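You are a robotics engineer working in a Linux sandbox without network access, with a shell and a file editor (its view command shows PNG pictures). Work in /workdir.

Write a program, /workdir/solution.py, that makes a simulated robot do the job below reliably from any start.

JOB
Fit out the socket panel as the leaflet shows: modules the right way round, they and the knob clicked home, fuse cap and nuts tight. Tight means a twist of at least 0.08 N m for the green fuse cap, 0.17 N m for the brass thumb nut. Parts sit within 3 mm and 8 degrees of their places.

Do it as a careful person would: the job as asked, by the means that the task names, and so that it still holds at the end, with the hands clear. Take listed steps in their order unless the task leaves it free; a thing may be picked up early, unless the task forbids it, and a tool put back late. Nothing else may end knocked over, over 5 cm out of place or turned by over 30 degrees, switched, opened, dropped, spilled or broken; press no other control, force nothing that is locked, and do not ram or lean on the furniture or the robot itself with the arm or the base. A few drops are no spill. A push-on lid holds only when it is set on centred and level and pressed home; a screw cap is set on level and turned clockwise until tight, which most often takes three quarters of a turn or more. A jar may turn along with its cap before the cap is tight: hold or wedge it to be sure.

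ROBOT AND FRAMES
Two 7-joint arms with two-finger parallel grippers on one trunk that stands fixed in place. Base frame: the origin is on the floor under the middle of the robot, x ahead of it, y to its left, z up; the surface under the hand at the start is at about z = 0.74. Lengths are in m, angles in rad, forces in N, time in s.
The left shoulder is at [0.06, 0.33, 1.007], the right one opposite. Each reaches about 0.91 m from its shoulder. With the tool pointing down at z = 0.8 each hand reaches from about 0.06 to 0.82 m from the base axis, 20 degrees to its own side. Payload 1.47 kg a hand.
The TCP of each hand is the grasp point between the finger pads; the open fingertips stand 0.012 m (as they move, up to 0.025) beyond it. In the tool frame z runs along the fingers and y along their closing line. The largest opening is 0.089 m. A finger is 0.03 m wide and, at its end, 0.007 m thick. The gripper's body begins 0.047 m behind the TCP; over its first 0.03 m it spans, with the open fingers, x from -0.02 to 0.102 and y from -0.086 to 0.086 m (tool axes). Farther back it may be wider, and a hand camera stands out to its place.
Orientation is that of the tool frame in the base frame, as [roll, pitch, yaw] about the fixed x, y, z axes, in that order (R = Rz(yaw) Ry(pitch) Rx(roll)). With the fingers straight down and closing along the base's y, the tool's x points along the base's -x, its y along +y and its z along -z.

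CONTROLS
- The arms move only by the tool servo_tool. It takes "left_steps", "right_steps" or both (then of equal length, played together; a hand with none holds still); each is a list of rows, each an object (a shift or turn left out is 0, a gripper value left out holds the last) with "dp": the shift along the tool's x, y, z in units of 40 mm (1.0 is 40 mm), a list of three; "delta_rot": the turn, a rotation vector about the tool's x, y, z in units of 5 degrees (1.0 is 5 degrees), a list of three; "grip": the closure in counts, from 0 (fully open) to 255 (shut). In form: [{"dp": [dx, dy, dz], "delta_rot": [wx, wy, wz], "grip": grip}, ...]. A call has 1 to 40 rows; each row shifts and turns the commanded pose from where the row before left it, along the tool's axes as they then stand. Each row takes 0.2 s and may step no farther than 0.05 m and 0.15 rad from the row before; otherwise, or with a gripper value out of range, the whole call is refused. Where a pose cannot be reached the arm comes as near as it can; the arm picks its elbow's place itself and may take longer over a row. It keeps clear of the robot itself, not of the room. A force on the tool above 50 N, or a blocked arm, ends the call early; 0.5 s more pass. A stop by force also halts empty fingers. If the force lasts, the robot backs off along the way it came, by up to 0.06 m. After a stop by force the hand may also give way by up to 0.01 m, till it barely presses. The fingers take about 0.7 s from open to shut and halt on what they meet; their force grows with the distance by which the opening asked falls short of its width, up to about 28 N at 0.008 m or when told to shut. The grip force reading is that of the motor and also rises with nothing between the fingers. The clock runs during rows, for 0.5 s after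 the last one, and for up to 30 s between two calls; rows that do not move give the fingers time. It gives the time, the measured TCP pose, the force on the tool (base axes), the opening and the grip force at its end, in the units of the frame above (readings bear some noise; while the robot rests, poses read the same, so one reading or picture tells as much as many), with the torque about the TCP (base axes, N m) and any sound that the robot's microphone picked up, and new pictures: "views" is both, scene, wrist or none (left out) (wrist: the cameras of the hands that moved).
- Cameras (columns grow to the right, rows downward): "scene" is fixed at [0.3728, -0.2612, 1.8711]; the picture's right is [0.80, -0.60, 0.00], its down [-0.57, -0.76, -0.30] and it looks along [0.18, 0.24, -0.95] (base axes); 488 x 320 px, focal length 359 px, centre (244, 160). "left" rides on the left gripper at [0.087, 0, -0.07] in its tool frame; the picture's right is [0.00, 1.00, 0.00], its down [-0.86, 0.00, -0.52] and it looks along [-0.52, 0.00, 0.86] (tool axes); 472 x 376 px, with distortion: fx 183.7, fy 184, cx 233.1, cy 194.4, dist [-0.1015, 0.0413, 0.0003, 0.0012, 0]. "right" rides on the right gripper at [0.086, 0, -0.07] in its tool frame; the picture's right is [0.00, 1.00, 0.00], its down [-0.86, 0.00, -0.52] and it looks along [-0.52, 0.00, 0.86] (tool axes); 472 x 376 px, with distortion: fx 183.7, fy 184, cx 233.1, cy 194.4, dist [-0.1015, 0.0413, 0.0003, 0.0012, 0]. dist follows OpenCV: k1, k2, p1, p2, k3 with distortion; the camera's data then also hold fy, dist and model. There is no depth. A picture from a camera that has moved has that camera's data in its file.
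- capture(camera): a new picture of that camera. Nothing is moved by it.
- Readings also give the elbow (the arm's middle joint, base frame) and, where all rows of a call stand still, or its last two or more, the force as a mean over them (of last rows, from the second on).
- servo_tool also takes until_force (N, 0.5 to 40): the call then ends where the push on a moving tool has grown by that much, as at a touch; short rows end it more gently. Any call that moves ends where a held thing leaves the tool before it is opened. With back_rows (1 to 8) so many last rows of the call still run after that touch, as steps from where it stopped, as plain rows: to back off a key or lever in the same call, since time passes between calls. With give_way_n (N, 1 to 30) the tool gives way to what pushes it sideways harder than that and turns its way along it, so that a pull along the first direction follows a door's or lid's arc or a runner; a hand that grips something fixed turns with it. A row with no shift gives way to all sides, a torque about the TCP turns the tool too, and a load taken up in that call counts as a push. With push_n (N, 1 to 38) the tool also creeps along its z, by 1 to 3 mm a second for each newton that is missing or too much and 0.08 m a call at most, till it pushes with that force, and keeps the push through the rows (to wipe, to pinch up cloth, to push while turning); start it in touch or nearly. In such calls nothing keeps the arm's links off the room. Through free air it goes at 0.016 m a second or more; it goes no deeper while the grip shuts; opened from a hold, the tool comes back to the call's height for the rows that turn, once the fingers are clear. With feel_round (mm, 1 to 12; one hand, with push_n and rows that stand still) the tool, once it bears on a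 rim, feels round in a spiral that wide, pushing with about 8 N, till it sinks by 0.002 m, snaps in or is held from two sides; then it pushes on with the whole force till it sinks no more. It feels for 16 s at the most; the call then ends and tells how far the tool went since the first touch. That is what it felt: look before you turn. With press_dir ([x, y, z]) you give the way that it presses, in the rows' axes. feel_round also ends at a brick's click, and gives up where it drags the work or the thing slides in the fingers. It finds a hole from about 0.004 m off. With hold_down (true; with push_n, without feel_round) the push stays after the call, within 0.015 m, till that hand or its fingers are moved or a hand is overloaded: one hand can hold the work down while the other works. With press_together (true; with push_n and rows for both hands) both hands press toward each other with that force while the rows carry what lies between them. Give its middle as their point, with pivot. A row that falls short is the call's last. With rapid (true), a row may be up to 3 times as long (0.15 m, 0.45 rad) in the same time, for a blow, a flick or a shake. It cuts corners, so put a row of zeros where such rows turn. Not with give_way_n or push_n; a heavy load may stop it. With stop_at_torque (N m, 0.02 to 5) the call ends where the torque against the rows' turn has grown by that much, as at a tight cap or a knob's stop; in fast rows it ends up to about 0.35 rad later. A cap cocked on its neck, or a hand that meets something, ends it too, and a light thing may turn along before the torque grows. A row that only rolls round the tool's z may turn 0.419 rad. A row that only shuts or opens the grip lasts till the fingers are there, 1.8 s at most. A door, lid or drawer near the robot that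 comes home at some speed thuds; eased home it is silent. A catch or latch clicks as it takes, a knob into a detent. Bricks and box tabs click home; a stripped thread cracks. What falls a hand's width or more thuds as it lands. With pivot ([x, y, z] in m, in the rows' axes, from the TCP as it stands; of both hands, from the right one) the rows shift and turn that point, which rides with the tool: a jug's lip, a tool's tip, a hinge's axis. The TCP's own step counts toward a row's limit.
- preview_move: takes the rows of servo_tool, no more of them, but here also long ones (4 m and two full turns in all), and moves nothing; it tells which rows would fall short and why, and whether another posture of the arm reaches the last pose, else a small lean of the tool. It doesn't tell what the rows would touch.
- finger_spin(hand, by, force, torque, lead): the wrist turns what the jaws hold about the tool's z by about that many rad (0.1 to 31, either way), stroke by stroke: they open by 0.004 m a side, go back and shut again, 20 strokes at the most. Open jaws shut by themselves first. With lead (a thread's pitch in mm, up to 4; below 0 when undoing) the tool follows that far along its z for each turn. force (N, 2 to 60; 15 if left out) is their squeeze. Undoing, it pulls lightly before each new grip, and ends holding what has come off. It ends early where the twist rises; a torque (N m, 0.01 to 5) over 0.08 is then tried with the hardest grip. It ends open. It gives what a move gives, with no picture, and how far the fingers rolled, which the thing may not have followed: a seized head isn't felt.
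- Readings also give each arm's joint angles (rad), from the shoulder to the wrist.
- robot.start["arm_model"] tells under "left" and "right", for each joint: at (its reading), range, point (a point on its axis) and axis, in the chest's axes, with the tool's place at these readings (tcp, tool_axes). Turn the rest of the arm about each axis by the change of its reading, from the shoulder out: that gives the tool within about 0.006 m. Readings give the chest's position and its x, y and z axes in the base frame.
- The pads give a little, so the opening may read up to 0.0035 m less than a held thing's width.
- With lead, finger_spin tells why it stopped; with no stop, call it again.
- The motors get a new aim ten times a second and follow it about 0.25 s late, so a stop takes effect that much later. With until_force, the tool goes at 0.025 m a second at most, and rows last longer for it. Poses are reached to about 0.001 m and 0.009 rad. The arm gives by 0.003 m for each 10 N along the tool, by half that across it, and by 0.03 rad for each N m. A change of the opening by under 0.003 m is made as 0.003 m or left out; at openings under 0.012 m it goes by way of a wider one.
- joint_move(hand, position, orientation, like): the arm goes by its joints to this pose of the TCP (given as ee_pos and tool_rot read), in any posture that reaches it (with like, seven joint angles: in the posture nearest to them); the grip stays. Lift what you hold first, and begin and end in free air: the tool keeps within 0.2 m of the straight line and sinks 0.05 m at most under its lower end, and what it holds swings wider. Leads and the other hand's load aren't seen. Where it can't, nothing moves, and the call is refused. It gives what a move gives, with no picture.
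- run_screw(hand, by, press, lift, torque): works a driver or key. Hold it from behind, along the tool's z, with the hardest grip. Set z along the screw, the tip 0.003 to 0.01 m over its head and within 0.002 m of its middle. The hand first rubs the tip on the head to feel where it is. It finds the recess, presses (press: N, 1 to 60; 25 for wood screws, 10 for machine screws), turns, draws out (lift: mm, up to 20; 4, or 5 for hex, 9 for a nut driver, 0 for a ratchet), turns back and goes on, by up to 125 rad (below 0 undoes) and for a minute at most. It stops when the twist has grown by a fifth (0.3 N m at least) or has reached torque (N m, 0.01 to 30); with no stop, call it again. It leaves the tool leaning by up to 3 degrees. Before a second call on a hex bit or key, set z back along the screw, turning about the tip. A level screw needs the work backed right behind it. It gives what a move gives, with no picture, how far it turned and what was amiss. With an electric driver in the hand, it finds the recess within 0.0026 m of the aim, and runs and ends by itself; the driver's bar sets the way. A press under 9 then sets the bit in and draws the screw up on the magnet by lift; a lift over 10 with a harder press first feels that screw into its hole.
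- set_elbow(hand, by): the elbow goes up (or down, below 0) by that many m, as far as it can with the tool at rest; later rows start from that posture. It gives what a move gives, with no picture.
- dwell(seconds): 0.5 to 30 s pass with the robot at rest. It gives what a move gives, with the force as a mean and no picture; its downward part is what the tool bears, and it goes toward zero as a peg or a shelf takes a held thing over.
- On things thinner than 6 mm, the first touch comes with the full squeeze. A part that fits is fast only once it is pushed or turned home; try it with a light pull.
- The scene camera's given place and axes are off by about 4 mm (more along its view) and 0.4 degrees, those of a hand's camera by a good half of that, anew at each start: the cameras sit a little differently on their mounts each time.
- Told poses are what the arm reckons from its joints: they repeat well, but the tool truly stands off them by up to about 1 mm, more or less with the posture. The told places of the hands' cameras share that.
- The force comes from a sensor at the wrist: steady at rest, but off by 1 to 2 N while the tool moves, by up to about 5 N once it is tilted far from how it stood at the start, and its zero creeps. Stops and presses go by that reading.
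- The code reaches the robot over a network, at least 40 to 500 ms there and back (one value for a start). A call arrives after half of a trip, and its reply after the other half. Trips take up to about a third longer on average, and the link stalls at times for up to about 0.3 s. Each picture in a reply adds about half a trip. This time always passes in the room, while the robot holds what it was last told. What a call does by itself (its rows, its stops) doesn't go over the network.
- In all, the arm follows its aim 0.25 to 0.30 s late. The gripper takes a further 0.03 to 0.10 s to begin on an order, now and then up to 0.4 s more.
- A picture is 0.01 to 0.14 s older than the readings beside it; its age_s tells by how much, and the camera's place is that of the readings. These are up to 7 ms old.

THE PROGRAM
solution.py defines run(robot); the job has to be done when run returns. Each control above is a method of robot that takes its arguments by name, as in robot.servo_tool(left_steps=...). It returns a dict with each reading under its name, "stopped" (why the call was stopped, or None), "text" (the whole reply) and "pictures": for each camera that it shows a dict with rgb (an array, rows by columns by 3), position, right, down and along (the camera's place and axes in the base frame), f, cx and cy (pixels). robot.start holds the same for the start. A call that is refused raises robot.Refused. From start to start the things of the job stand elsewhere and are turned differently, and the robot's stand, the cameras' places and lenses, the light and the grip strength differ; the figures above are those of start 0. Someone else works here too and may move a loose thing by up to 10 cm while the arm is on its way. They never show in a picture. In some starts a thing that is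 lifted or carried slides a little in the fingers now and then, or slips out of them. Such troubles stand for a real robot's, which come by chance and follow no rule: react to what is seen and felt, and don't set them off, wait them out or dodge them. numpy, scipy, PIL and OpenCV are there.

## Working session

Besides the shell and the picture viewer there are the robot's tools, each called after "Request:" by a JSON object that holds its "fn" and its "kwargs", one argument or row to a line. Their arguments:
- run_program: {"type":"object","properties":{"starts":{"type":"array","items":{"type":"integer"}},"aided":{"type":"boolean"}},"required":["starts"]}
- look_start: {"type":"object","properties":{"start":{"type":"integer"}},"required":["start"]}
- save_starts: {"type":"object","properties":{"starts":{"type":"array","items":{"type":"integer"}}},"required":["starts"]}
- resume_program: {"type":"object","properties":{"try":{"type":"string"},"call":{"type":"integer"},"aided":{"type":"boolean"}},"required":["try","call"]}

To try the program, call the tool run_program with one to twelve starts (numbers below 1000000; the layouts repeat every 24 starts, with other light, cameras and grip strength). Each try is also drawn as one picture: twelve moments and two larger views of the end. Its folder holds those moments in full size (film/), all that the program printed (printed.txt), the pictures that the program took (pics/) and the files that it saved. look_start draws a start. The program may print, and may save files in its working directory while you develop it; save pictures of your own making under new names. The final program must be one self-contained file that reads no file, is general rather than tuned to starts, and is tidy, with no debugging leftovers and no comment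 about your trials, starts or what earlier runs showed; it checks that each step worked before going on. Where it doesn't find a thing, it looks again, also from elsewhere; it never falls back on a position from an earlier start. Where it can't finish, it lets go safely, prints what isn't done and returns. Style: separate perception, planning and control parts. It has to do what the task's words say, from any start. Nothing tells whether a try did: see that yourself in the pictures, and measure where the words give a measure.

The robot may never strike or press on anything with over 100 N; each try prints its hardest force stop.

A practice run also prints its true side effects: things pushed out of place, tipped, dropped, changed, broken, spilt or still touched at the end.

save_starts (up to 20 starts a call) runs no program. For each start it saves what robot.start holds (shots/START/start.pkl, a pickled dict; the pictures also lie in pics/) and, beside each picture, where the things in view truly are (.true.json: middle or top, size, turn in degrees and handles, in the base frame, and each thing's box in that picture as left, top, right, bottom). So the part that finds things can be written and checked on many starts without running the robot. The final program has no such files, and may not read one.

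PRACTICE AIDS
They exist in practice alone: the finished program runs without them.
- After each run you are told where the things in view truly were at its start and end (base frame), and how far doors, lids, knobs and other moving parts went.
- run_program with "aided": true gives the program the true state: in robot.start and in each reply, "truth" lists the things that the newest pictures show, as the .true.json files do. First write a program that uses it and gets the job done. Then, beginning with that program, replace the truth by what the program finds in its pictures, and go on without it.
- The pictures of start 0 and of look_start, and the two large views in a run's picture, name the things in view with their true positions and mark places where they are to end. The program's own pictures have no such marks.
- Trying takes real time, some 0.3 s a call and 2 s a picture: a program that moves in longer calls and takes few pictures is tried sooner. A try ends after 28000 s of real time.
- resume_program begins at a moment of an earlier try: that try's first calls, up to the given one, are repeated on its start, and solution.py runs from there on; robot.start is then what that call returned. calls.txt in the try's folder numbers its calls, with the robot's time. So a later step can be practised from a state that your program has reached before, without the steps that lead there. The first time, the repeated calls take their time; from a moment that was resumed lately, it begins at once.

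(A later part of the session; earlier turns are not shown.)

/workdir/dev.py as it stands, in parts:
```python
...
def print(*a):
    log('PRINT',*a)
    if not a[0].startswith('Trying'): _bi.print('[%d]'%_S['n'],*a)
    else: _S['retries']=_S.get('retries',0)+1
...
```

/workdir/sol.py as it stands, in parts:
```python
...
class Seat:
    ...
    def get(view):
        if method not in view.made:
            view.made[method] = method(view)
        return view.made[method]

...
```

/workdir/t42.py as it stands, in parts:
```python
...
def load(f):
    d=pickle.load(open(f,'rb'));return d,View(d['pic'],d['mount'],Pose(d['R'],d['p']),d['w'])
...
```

```bash
cd /workdir && cat src/40_control.py src/29_bench.py
```

```text
# ======================================================================================================
# Control
# ======================================================================================================

STILL = {"dp": [0, 0, 0]}


class Mishap(Exception):
    """Something has not gone as planned; the step may be tried again."""


class Arm:
    """One arm. aim is the pose that it has been asked for, pose the one that it reads."""

    def __init__(self, robot, side):
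        self.robot, self.side = robot, side
        self.mount, self.camera = np.zeros(6), None
        self.parked, self.heard = False, ""
        self._read(robot.start)
        self.aim = self.pose
        self.chain = Chain(robot.start, side, self.pose)
        self.start_view = self._view(robot.start)

    def _read(self, reply):
        angles, place = reply[self.side + "_tool_rot"], reply[self.side + "_ee_pos"]
        self.pose = Pose(Rotation.from_euler("xyz", angles).as_matrix(), place)
        self.joints = np.array(reply[self.side + "_joint angles"])
        self.opening = reply[self.side + "_gripper_width"]
        self.heard += " " + str(reply.get("heard", ""))
        self.stopped = reply["stopped"]
        self.parked = False
        if self.stopped:
            self.aim = self.pose

    def _view(self, reply):
        view = View(reply["pictures"][self.side], self.mount, self.pose, self.opening)
        self.camera = self.pose.inverse() * view.pose
        return view

    def _stop(self):
        return Mishap(f"the {self.side} arm was {self.stopped.split(';')[0]}")

    def look(self):
        return self._view(self.robot.capture(camera=self.side))

    def rows(self, rows, **options):
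        """Plays the rows; tells whether they ran to their end."""
        for first in range(0, len(rows), 40):
            self._read(self.robot.servo_tool(**{self.side + "_steps": rows[first:first + 40]}, **options))
            if self.stopped:
                return False
        return True

    def _straight(self, goal, step=0.04):
        """The rows that take the aim straight to the goal."""
        change, self.aim = self.aim.inverse() * goal, goal
        turning = turn_vector(change.R)
        count = int(max(np.linalg.norm(change.p) / step, np.linalg.norm(turning) / 0.13)) + 1
        return [{"dp": (turn(-k * turning / count) @ change.p / count / 0.04).tolist(),
                 "delta_rot": (turning / count / (5 * DEG)).tolist()} for k in range(count)]

    def _rolling(self, angle, step=0.4):
        """The rows that roll the aim about the tool's z."""
        self.aim, count = self.aim * Pose(turn(angle * EZ)), int(abs(angle) / step) + 1
        return [{"delta_rot": [0, 0, angle / count / (5 * DEG)]}] * count

    def go(self, goal, step=0.04, rest=0, **options):
        """Moves straight to the goal; tells whether it came there without a stop."""
        return self.rows(self._straight(goal, step) + [STILL] * rest, **options)

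    def move(self, goal, **options):
        if not self.go(goal, **options):
            raise self._stop()

    def rise(self, by=HOVER):
        self.move(self.aim.shifted(by * EZ), step=0.02)

    def _joint_move(self, pose, joints, splits=2):
        """One move by the joints; where the robot refuses it, it is made in two halves."""
        try:
            self.aim = pose
            self._read(self.robot.joint_move(hand=self.side, position=pose.p.tolist(), like=joints.tolist(),
                                             orientation=Rotation.from_matrix(pose.R).as_euler("xyz").tolist()))
        except self.robot.Refused as refusal:
            self.aim = self.pose
            if not splits:
                raise Mishap(f"the {self.side} arm refused a move: {refusal}") from None
            halfway = (self.joints + joints) / 2
            self._joint_move(self.chain.follow(halfway)[0], halfway, splits - 1)
            if not self.stopped:
                self._joint_move(pose, joints, splits - 1)

    def swing(self, goal, joints):
        """Goes to the goal by the joints, to end in this posture. If something is in the way, it goes back."""
        before = self.pose, self.joints
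        self._joint_move(goal, joints)
        if self.stopped:
            stop = self._stop()
            if "left the tool" not in self.stopped:
                self._joint_move(*before)
            raise stop

    def trim(self, goal, shift=1.3 * MM, angle=0.7 * DEG, tries=2):
        """Takes out what the arm stands off the goal."""
        def off_by(most_shift, most_angle):
            return (np.linalg.norm((self.pose.p - goal.p) * (1, 1, 0.5)) > most_shift
                    or np.linalg.norm(turn_vector(self.pose.R.T @ goal.R)) > most_angle)

        for _ in range(tries):
            if off_by(shift, angle):
                self.aim = self.pose
                self.move(goal, rest=1)
        if off_by(4 * MM, 3 * DEG):
            self.aim = self.pose
            raise Mishap(f"the {self.side} arm falls short of its goal")

    def feel_down(self, goal, force=4, step=4 * MM):
        """Goes to the goal unless it touches something first; tells whether it did touch."""
        if self.go(goal, step=step, until_force=force):
            return False
        if "force" not in self.stopped:
            raise self._stop()
        return True

    def _push(self, seconds, **options):
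        down = self.pose.R.T @ -EZ
        self.rows([STILL] * round(seconds / 0.2), press_dir=down.round(4).tolist(), **options)
        self.aim = self.pose

    def feel_in(self, force, radius):
        """Feels round on a rim until the held part sinks in."""
        self._push(1, push_n=force, feel_round=radius)
        if not self.stopped:
            self.ease_off()

    def press(self, force, seconds):
        """Presses down, giving way to all sides."""
        self._push(seconds, push_n=force, give_way_n=min(force, 2))

    def ease_off(self):
        self.press(1, 1.6)

    def set_opening(self, opening):
        self.rows([{"grip": closure(opening)}])

    def reach_round(self, goal, opening, lift):
        """Opens the fingers and rolls them, lifted, to the goal; tells whether they came there."""
        back = twist(self.side, self.aim) - twist(self.side, goal)
        rows = [{"grip": closure(opening)}] + self._straight(goal.shifted(lift * EZ) * Pose(turn(-back * EZ)))
        return self.rows(rows + [STILL] + self._rolling(back) + self._straight(goal) + [STILL])

    def wring(self, angle, sink, step, torque):
        """Shuts the fingers and rolls them clockwise; gives how far, and whether the twist has risen to torque.

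        Both are done in one call, so that the twist counts from its reading with the fingers open.
        """
        before = twist(self.side, self.pose)
        rows = [{"grip": closure(0)}] + self._straight(self.aim.shifted(-sink * EZ)) + self._rolling(angle, step)
        self.rows(rows, stop_at_torque=torque)
        return before - twist(self.side, self.pose), "torque" in (self.stopped or "")


def closure(opening):
    return int(np.clip(round(255 * (1 - opening / FULL_OPENING)), 0, 255))


# The free part of the bench top, in the panel's frame: a wall bounds it on the right.
BENCH_LOW, BENCH_HIGH = np.array([-0.32, -0.595]), np.array([0.48, 0.95])
MAP = Grid(2 * MM, (0.1, -0.85), (1.15, 1.15))


class Bench:
    """What is known of the bench: the panel with what is fitted to it, the loose parts, and the rest."""

    def __init__(self, panel):
        self.panel = panel
        self.fitted, self.loose, self.fixtures = [], [], []
        self.misses = []  # the kinds and places at which a close look did not bear a sighting out
        self.rack, self.fuse_in_stand = None, True
        far, left, _ = np.moveaxis(panel.inverse()(MAP.at_height(TABLE_Z)), -1, 0)
        self.on_bench = far > BENCH_LOW[0]
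        self.middle_area = np.abs(left) < 0.31
        self.leaflet_area = self.middle_area & (far > 0.27)
        out_of_sight = (left > 0.72) & (far > -0.04)
        self.walls = np.select([left < BENCH_LOW[1], out_of_sight], [2.0, 1.0], TABLE_Z)
        self._set_clutter(TABLE_Z + 0.06 + 0.05 * (left > 0.45))

    def _set_clutter(self, heights):
        """The leaflet leans back as a ramp from its foot on; seen against it, low things seem tall."""
        heights = np.where(self.middle_area, np.minimum(heights, TABLE_Z + 0.06), heights)
        behind = np.logical_or.accumulate(self.leaflet_area & (heights > TABLE_Z + MM), axis=0)
        behind = ndimage.binary_opening(behind, np.ones((1, round(0.04 / MAP.cell))))
        ramp = TABLE_Z + 0.01 + 2.7 * MAP.cell * behind.cumsum(axis=0)
        self.clutter = np.where(behind, ramp, np.where(self.on_bench, heights, TABLE_Z)).astype(np.float32)

    def assembly(self):
        """The shapes of the panel and of what is fitted to it, with their poses in the panel's frame."""
        return [(PANEL, Pose()), (PANEL_FITTINGS, Pose())] + [(kind.shape, pose) for kind, pose in self.fitted]

    def shapes(self, without=None):
        return ([(shape, self.panel * pose) for shape, pose in self.assembly()] + self.fixtures
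                + [(part.kind.shape, part.pose) for part in self.loose if part is not without])

    def heights(self, without=None):
        """The height of all known things over each cell of the map."""
        heights = self.walls.astype(np.float32)
        tops = [pose(solid.corners) for shape, pose in self.shapes(without) for solid in shape.solids]
        for corners in sorted(tops, key=lambda c: c[:, 2].max()):
            cv2.fillConvexPoly(heights, MAP.outline(corners), float(corners[:, 2].max()), shift=4)
        return heights

    def view_of(self, part, view):
        """The view, knowing of the things that stand between its camera and the part."""
        around = part.centre + (part.pose(part.kind.skin) - part.centre) * (1.6, 1.6, 1)
        return view.behind([(shape, pose) for shape, pose in self.shapes(part) if shape is not RACK and any(
            solid.hides(pose.inverse()(around), pose.inverse()(view.eye)).any() for solid in shape.solids)])

    def of_kind(self, kind):
        return [part for part in self.loose if part.kind is kind]

    def sees_fuse_in_stand(self, views):
        for stand in self.of_kind(FUSE_STAND):
            pose = stand.pose * FUSE_IN_STAND
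            near = [view.behind([(FUSE_STAND.body, stand.pose)]) for view in best_views(pose(FUSE.shape.high), views)]
            self.fuse_in_stand = slide_search(FUSE.body, pose, near, MM, MM)[0] > 0.26
        return self.fuse_in_stand

    def _grid(self, cell):
        """A grid over the free part of the bench, and the heights of the known things on it."""
        grid = Grid(cell, self.panel.p[:2] + BENCH_LOW, self.panel.p[:2] + BENCH_HIGH)
        return grid, self.heights()[MAP.index(grid.xy)]

    def _is_new(self, part):
        """Whether the part is not one of the known ones, nor inside one; a thick part may lie in a plate's window."""
        thickness = part.kind.size.min()
        for other in self.loose + [Part(kind, self.panel * pose) for kind, pose in self.fitted]:
            if other.kind is part.kind and np.linalg.norm(other.centre - part.centre) < 22 * MM:
                return False
            outside = (other.kind.solids[0].planes @ np.r_[other.pose.inverse()(part.centre), 1]).max()
            if outside < 0.3 * thickness and not (other.kind in PLATES and thickness > other.kind.size[2]):
                return False
        return True

    def find_parts(self, wanted, views, near, radius, least=GOOD_MATCH):
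        """Adds what the views show of the wanted parts within radius of near; tells whether they show any.

        wanted maps each kind to its number; least is the match that a part needs. Pale parts are not looked for
        on the leaflet.
        """
        def possible(kind, places):
            far, left, _ = np.moveaxis(self.panel.inverse()(places), -1, 0)
            cells, off_its_pictures = MAP.index(places), (far < 0.31) | (np.abs(left) > 0.15)
            low = self.clutter[cells] < TABLE_Z + np.where(left < 0.52, 0.115, MM)  # other kits stand to the left
            free = np.where(self.leaflet_area[cells], off_its_pictures & (min(kind.colour) < 1), low)
            return free & (np.linalg.norm((places - near)[..., :2], axis=-1) < radius)

        (grid, heights), found, known = self._grid(2.5 * MM), [], len(self.loose)
        for kind in wanted:
            if kind in PLATES:
                others = [known for known in self.shapes() if any(known[0] is plate.shape for plate in PLATES)]
                found.append(find_plate(kind, views, (TABLE_Z + RACK.high[2], TABLE_Z), others))
            elif kind is FUSE:
                fine, tops = self._grid(1.5 * MM)
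                bare = np.maximum(tops, self.clutter[MAP.index(fine.xy)]) < TABLE_Z + MM
                bare &= possible(kind, fine.at_height(TABLE_Z))
                found += [finder(views, fine, self.shapes(), bare) for finder in (find_lying_fuse, find_standing_fuse)]
            else:
                places = [place for place in sightings(kind, views, grid, TABLE_Z)
                          if heights[grid.index(place)] < place[2] and possible(kind, place)]
                found += [examine(kind, place, views, TABLE_Z) for place in places[:60]]
        found = [part for part in found if part and part.match > FAIR_MATCH]
        for part in found:
            if not part.sure:
                orient(part)
            misses = sum(kind is part.kind and np.linalg.norm(at - part.centre) < 0.02 for kind, at in self.misses)
            part.match += (GOOD_MATCH - FAIR_MATCH) * (bool(part.sure and part.kind.marks) - 0.4 * misses)
        for part in sorted(found, key=lambda part: -part.match):
            if part.match > least and self._is_new(part) and len(self.of_kind(part.kind)) < wanted[part.kind]:
                self.loose.append(part)
        return len(self.loose) > known

    def perches(self, kind, views, near):
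        """Parts of the kind as they seem to lie on or beside the known things about the point near, best first."""
        grid, heights = self._grid(2 * MM)
        beside = ndimage.maximum_filter(heights, round(0.05 / grid.cell))
        tiles = (np.indices(grid.shape) % 6 == 0).all(axis=0) & (beside > TABLE_Z + MM) & (beside < 1)
        floors = heights, ndimage.maximum_filter(heights, round(kind.size.min() / grid.cell))
        places = np.unique(np.vstack([np.dstack([grid.xy, floor])[tiles] for floor in floors]), axis=0)
        masks = {view: cv2.GaussianBlur(np.float32(likeness(kind, view.colours())), (0, 0), 2) for view in views}
        shares = blend(places + 0.7 * kind.size.min() * EZ, views, lambda view, pixels: sample(masks[view], pixels))
        ranks = np.minimum(shares, 0.3) - 1.5 * np.linalg.norm((places - near)[:, :2], axis=1)
        places = [places[k] for k in np.argsort(-ranks) if shares[k] > 0.08][:60]
        found = [examine(kind, place + 0.5 * kind.size.min() * EZ, views, place[2]) for place in places]
        best = []
        for part in sorted((part for part in found if part), key=lambda part: -part.match):
            if self._is_new(part) and all(np.linalg.norm(part.centre - other.centre) > 0.025 for other in best):
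                best.append(part)
        return best

    def find_perched(self, guess, views):
        """Adds the part that close views show perched about where the guess is; tells whether they do."""
        part = examine_perched(guess.kind, guess.centre, [self.view_of(guess, view) for view in views])
        if part.match > 0.28 and self._is_new(part):
            self.loose.append(part)
        return part in self.loose

    def find_surroundings(self, views):
        """Places the rack under the narrow plate and maps whatever else stands on the bench."""
        for plate in self.of_kind(NARROW_PLATE):
            self.rack = level_pose(*plate.pose.p[:2], TABLE_Z, heading(plate.pose.R[:, 0]))
            self.fixtures.append((RACK, self.rack))
        coarse = Grid(4 * MM, MAP.low, MAP.xy[-1, -1] + MM)
        heights = ndimage.grey_opening(clutter_heights(views, self.shapes(), coarse), size=3)
        self._set_clutter(heights[coarse.index(MAP.xy)])

    def locate_panel(self, view, near, radius):
        """The panel's pose as one close view shows it around a point, which is given in the panel's frame."""
        shape = Shape.joined(self.assembly()[:1] + self.assembly()[2:], near, radius)
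        return fit_pose(shape, self.panel, [view], level_spread(1.5 * MM, 0.3 * DEG))
```

View /workdir/runs/048_start168/film.png

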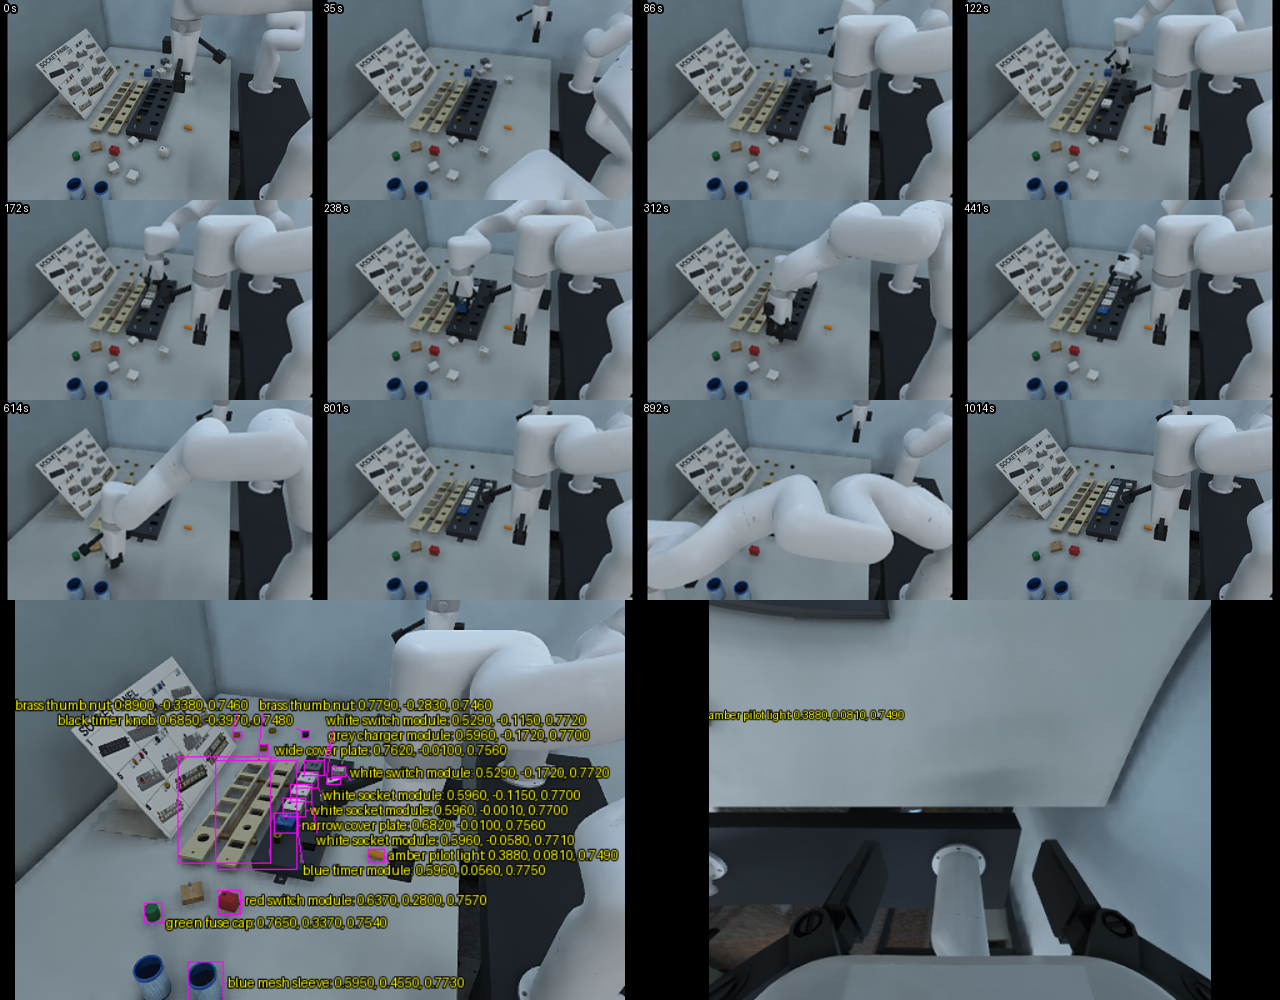

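```bash
cd /workdir && head -3 runs/048_start168/calls.txt | cut -c1-300; sed -n '330,586p' runs/048_start168/calls.txt | cut -c1-110 | awk '{printf "%s | ", $0} NR%3==0{print ""}' | head -100; ls runs/048_start168/pics | grep png | tail -50 | tr '\n' ' '
```

```text
1 1.4 s joint_move
2 5.3 s joint_move
3 7.9 s joint_move
330 572.7 s servo_tool | 331 572.8 s capture | 332 574.0 s servo_tool | 
333 575.9 s servo_tool | 334 577.0 s servo_tool | 335 578.0 s servo_tool | 
336 579.1 s servo_tool | 337 580.3 s joint_move | 338 581.3 s joint_move | 
339 582.6 s joint_move | 340 583.6 s servo_tool | 341 583.8 s capture | 
342 585.2 s servo_tool | 343 586.9 s servo_tool | 344 590.4 s servo_tool | 
345 593.7 s servo_tool | 346 596.0 s servo_tool | 347 597.0 s servo_tool | 
348 598.3 s servo_tool | 349 600.5 s joint_move | 350 602.0 s servo_tool | 
351 604.2 s joint_move | 352 604.4 s capture | 353 606.6 s servo_tool | 
354 607.8 s joint_move | 355 608.0 s capture | 356 609.2 s servo_tool | 
357 611.3 s servo_tool | 358 612.5 s servo_tool | 359 613.6 s servo_tool | 
360 614.7 s servo_tool | 361 616.1 s joint_move | 362 617.2 s joint_move | 
363 618.3 s joint_move | 364 620.3 s joint_move | 365 621.5 s joint_move | 
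366 622.6 s joint_move | 367 624.4 s servo_tool | 368 624.6 s capture | 
369 626.5 s servo_tool | 370 628.7 s servo_tool | 371 629.8 s servo_tool | 
372 631.0 s servo_tool | 373 633.5 s joint_move | 374 634.6 s servo_tool | 
375 636.9 s joint_move | 376 637.0 s capture | 377 638.2 s servo_tool | 
378 640.3 s servo_tool | 379 641.4 s servo_tool | 380 642.5 s servo_tool | 
381 643.5 s servo_tool | 382 645.2 s joint_move | 383 646.9 s joint_move | 
384 648.6 s joint_move | 385 650.0 s joint_move | 386 651.2 s joint_move | 
387 652.6 s joint_move | 388 654.2 s joint_move | 389 655.2 s servo_tool | 
390 655.4 s capture | 391 657.4 s servo_tool | 392 659.1 s servo_tool | 
393 660.2 s servo_tool | 394 661.5 s servo_tool | 395 663.0 s servo_tool | 
396 664.1 s servo_tool | 397 668.8 s joint_move | 398 670.0 s servo_tool | 
399 670.2 s capture | 400 671.4 s servo_tool | 401 673.3 s servo_tool | 
402 674.4 s servo_tool | 403 675.5 s servo_tool | 404 676.5 s servo_tool | 
405 678.2 s joint_move | 406 679.3 s joint_move | 407 680.4 s joint_move | 
408 682.2 s servo_tool | 409 682.4 s capture | 410 683.8 s servo_tool | 
411 685.5 s servo_tool | 412 688.4 s servo_tool | 413 691.7 s servo_tool | 
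414 695.0 s servo_tool | 415 697.2 s servo_tool | 416 698.8 s servo_tool | 
417 700.0 s servo_tool | 418 702.3 s joint_move | 419 704.8 s servo_tool | 
420 706.0 s servo_tool | 421 709.1 s joint_move | 422 711.6 s servo_tool | 
423 711.8 s capture | 424 713.3 s joint_move | 425 713.4 s capture | 
426 715.7 s servo_tool | 427 717.7 s joint_move | 428 722.5 s joint_move | 
429 723.9 s servo_tool | 430 724.1 s capture | 431 728.9 s joint_move | 
432 730.0 s servo_tool | 433 730.1 s capture | 434 740.5 s servo_tool | 
435 743.5 s joint_move | 436 743.7 s capture | 437 747.1 s joint_move | 
438 747.2 s capture | 439 749.6 s joint_move | 440 749.8 s capture | 
441 754.6 s joint_move | 442 754.8 s capture | 443 758.2 s joint_move | 
444 758.4 s capture | 445 760.9 s joint_move | 446 761.0 s capture | 
447 763.7 s servo_tool | 448 766.6 s joint_move | 449 767.7 s servo_tool | 
450 767.9 s capture | 451 770.7 s joint_move | 452 770.9 s capture | 
453 773.7 s joint_move | 454 775.0 s servo_tool | 455 775.2 s capture | 
456 779.0 s joint_move | 457 779.2 s capture | 458 782.1 s joint_move | 
459 782.3 s capture | 460 785.7 s joint_move | 461 785.8 s capture | 
462 789.0 s joint_move | 463 789.2 s capture | 464 791.1 s joint_move | 
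465 791.2 s capture | 466 793.6 s joint_move | 467 793.8 s capture | 
468 795.4 s joint_move | 469 795.6 s capture | 470 797.1 s joint_move | 
471 797.3 s capture | 472 800.0 s joint_move | 473 801.3 s servo_tool | 
474 804.3 s joint_move | 475 804.5 s capture | 476 807.4 s joint_move | 
477 807.6 s capture | 478 811.0 s joint_move | 479 811.1 s capture | 
480 814.3 s joint_move | 481 814.5 s capture | 482 816.5 s joint_move | 
483 816.6 s capture | 484 819.0 s joint_move | 485 819.1 s capture | 
486 828.5 s servo_tool | 487 830.3 s joint_move | 488 831.8 s servo_tool | 
489 834.8 s joint_move | 490 836.4 s joint_move | 491 838.5 s servo_tool | 
492 840.1 s joint_move | 493 840.2 s capture | 494 841.6 s servo_tool | 
495 846.4 s joint_move | 496 847.5 s servo_tool | 497 847.6 s capture | 
498 849.6 s servo_tool | 499 850.9 s joint_move | 500 851.0 s capture | 
501 852.2 s servo_tool | 502 855.3 s servo_tool | 503 856.6 s servo_tool | 
504 857.9 s joint_move | 505 858.0 s capture | 506 864.6 s joint_move | 
507 865.9 s servo_tool | 508 866.0 s capture | 509 867.4 s joint_move | 
510 867.5 s capture | 511 870.3 s servo_tool | 512 871.6 s servo_tool | 
513 875.6 s joint_move | 514 877.8 s joint_move | 515 879.3 s servo_tool | 
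516 879.5 s capture | 517 880.7 s servo_tool | 518 883.1 s servo_tool | 
519 884.4 s servo_tool | 520 886.7 s joint_move | 521 890.7 s joint_move | 
522 892.3 s servo_tool | 523 892.4 s capture | 524 893.9 s joint_move | 
525 894.0 s capture | 526 896.9 s servo_tool | 527 898.6 s servo_tool | 
528 902.6 s joint_move | 529 905.6 s joint_move | 530 907.1 s servo_tool | 
531 907.2 s capture | 532 908.4 s servo_tool | 533 910.7 s servo_tool | 
534 912.8 s servo_tool | 535 914.9 s joint_move | 536 918.9 s joint_move | 
537 920.5 s servo_tool | 538 920.7 s capture | 539 922.0 s joint_move | 
540 922.1 s capture | 541 925.2 s servo_tool | 542 926.5 s servo_tool | 
543 930.5 s joint_move | 544 933.5 s joint_move | 545 935.8 s servo_tool | 
546 935.9 s capture | 547 937.1 s servo_tool | 548 939.6 s servo_tool | 
549 940.8 s servo_tool | 550 943.0 s joint_move | 551 947.0 s joint_move | 
552 949.2 s servo_tool | 553 949.4 s capture | 554 950.7 s joint_move | 
555 950.9 s capture | 556 952.2 s joint_move | 557 952.4 s capture | 
558 954.7 s servo_tool | 559 956.1 s joint_move | 560 957.3 s joint_move | 
561 958.7 s servo_tool | 562 960.7 s joint_move | 563 961.7 s joint_move | 
564 962.7 s servo_tool | 565 964.9 s joint_move | 566 965.9 s joint_move | 
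567 966.9 s servo_tool | 568 969.0 s joint_move | 569 970.1 s joint_move | 
570 972.0 s servo_tool | 571 974.1 s joint_move | 572 976.0 s joint_move | 
573 977.2 s servo_tool | 574 979.4 s servo_tool | 575 981.8 s servo_tool | 
576 984.3 s servo_tool | 577 986.9 s servo_tool | 578 989.6 s servo_tool | 
579 992.3 s servo_tool | 580 995.1 s servo_tool | 581 997.9 s servo_tool | 
582 1000.5 s servo_tool | 583 1003.3 s servo_tool | 584 1006.0 s servo_tool | 
585 1008.8 s servo_tool | 586 1014.3 s joint_move | 395_left.png 398_left.png 412_left.png 420_right.png 435_right.png 444_right.png 455_right.png 469_left.png 471_left.png 477_left.png 480_left.png 483_left.png 485_left.png 487_left.png 489_left.png 491_left.png 494_left.png 498_left.png 500_left.png 503_left.png 505_left.png 507_left.png 509_left.png 511_left.png 513_left.png 515_left.png 517_left.png 519_left.png 524_right.png 526_right.png 528_right.png 530_right.png 532_right.png 534_right.png 545_left.png 550_left.png 553_left.png 558_left.png 561_left.png 563_left.png 569_left.png 577_left.png 579_left.png 585_left.png 592_left.png 594_left.png 600_left.png 608_left.png 610_left.png 612_left.png 
```

```bash
cd /workdir && cat > sheet2.py <<'E'
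import sys,glob,cv2,numpy as np,json,os
run=sys.argv[1]; a,b=int(sys.argv[2]),int(sys.argv[3]); cols=int(sys.argv[4]) if len(sys.argv)>4 else 4
fs=[f for f in sorted(glob.glob(f'runs/{run}/pics/*.png'),key=lambda f:int(os.path.basename(f).split('_')[0])) if a<=int(os.path.basename(f).split('_')[0])<=b]
t=[]
for f in fs:
    im=cv2.resize(cv2.imread(f),(378,300)); j=f[:-4]+'.json'
    s=os.path.basename(f)[:-4]
    if os.path.exists(j):
        d=json.load(open(j)); p=d.get('position'); al=d.get('along')
        if p:
            k=(0.75-p[2])/al[2]; s+=' @%.2f,%.2f'%(p[0]+k*al[0],p[1]+k*al[1])
    cv2.putText(im,s,(3,14),0,0.5,(0,255,255),1); t.append(im)
while len(t)%cols: t.append(t[0]*0)
cv2.imwrite('v/sheet2.png',np.vstack([np.hstack(t[i:i+cols]) for i in range(0,len(t),cols)]))
print(len(fs))
E
python3 sheet2.py 048_start168 469 483 3; cp v/sheet2.png v/s_a.png; python3 sheet2.py 048_start168 545 612 4
```

```text
5
16
```

View /workdir/v/s_a.png

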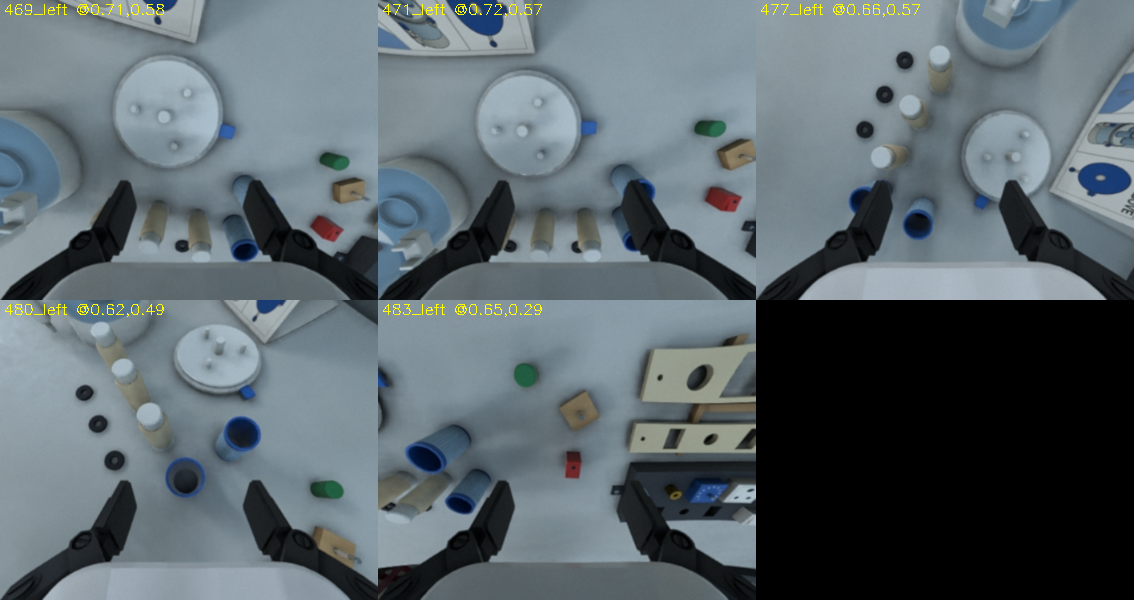

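View /workdir/v/sheet2.png

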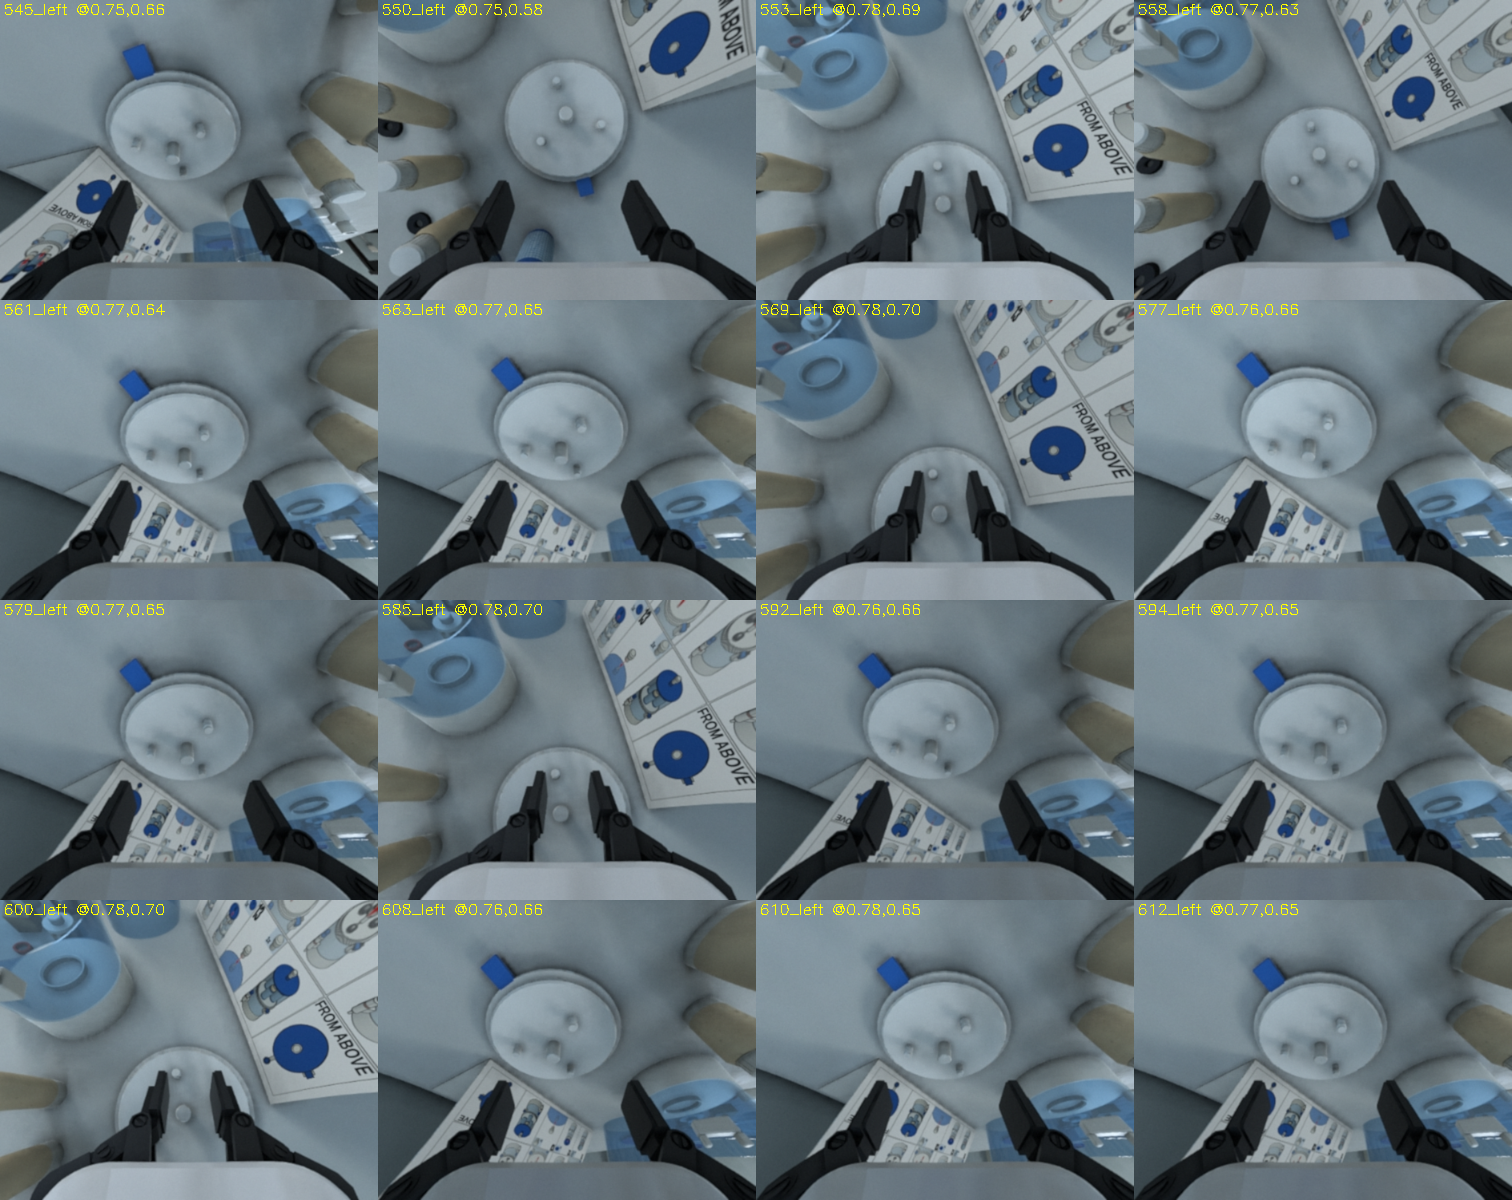

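Request:
{"fn": "save_starts", "kwargs": {
  "starts": [168]
}}

```text
shots/168: start.pkl, pics/000_scene.true.json, pics/000_right.true.json, pics/000_left.true.json
```

```bash
cd /workdir; ls runs/048_start168/pics | grep png | sort -n | head -30 | tr '\n' ' '; python3 sheet2.py 048_start168 1 45 4
```

```text
000_left.png 000_right.png 000_scene.png 010_left.png 012_left.png 015_left.png 017_left.png 020_left.png 022_left.png 024_left.png 027_left.png 031_right.png 033_right.png 036_right.png 038_right.png 041_right.png 043_right.png 047_right.png 062_right.png 074_right.png 091_right.png 102_right.png 117_right.png 128_right.png 140_right.png 152_right.png 171_right.png 183_left.png 197_left.png 209_left.png 14
```

```bash
cd /workdir && python3 - <<'E'
import json
seen=set()
for c in ('scene','left','right'):
    d=json.load(open(f'shots/168/pics/000_{c}.true.json'))
    for t in (d if isinstance(d,list) else d.get('things',d)):
        k=(t.get('name'),tuple(t.get('middle') or t.get('top')))
        if k not in seen and 'white' in k[0]:
            seen.add(k); print(k,t.get('size'))
E
```

```text
Traceback (most recent call last):
  File "<stdin>", line 6, in <module>
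TypeError: 'NoneType' object is not iterable
```

View /workdir/v/sheet2.png

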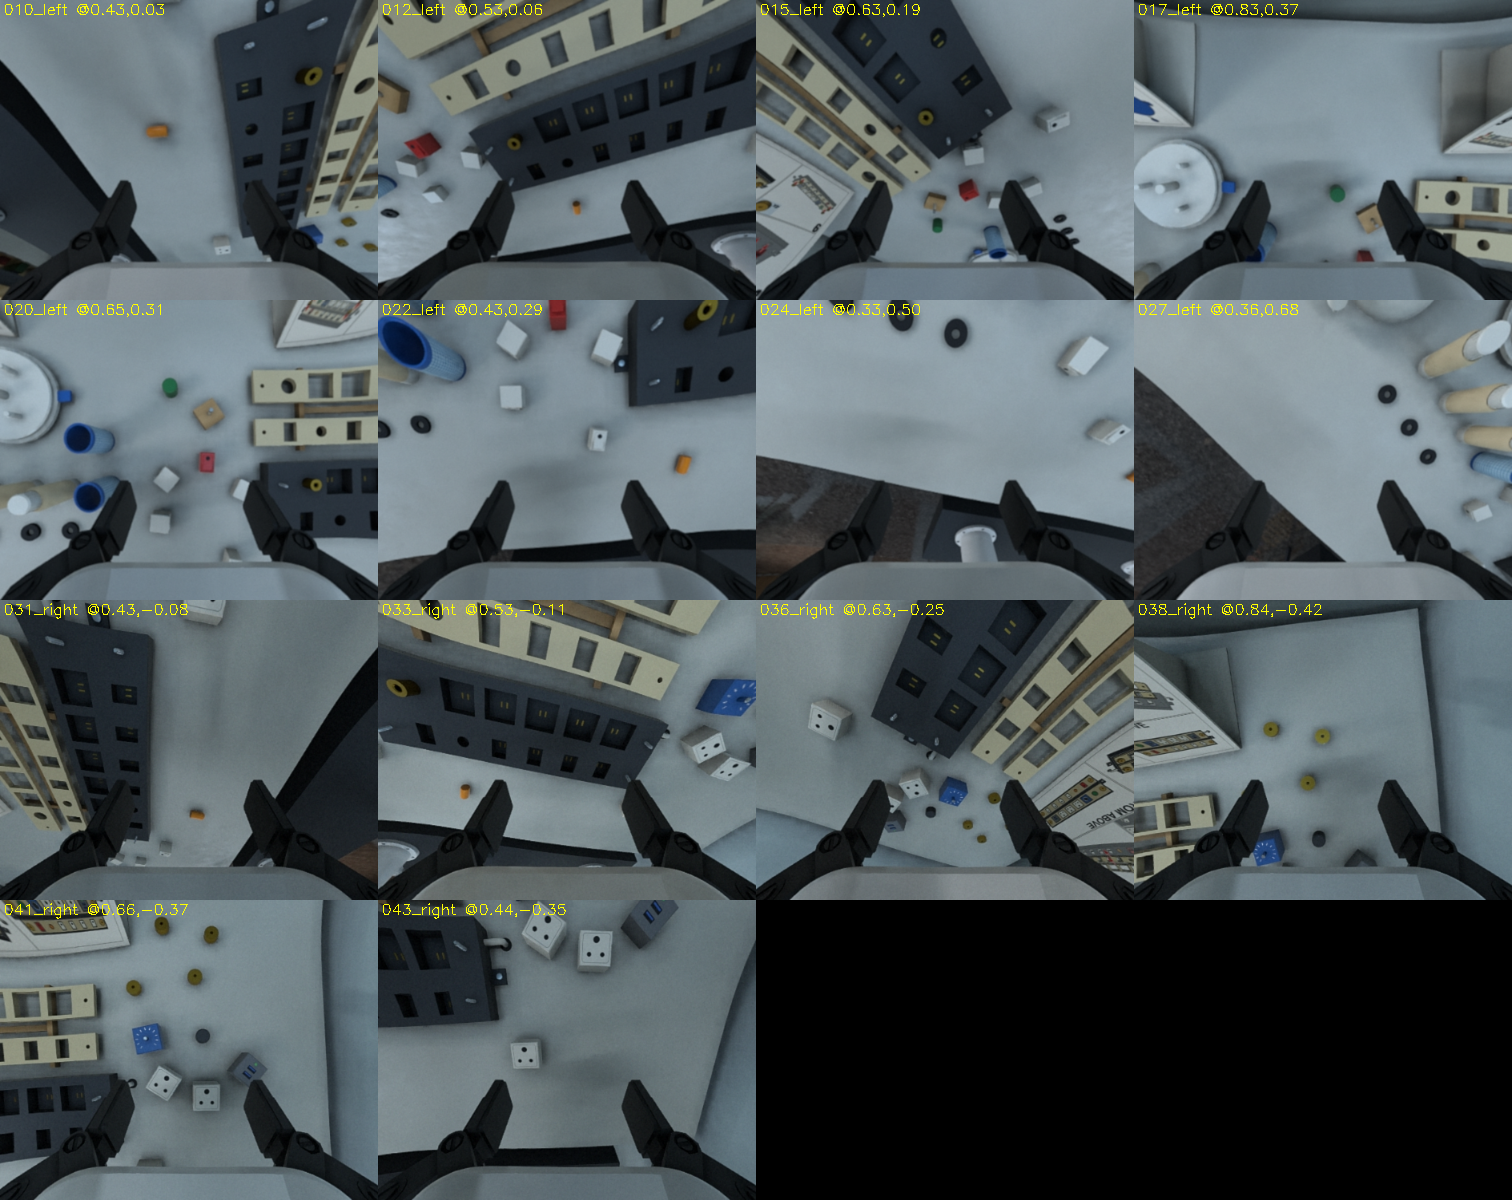

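```bash
cd /workdir && ls runs/048_start168/pics | grep png | sort -n | sed -n '30,62p' | tr '\n' ' '; python3 sheet2.py 048_start168 235 345 4
```

```text
209_left.png 214_left.png 228_left.png 236_right.png 253_left.png 257_right.png 260_left.png 264_right.png 266_right.png 269_left.png 272_right.png 275_right.png 277_right.png 280_left.png 283_left.png 287_right.png 290_left.png 292_left.png 294_left.png 296_left.png 298_left.png 300_left.png 303_left.png 305_left.png 308_right.png 310_right.png 312_right.png 314_right.png 316_right.png 318_right.png 323_left.png 328_left.png 342_left.png 30
```

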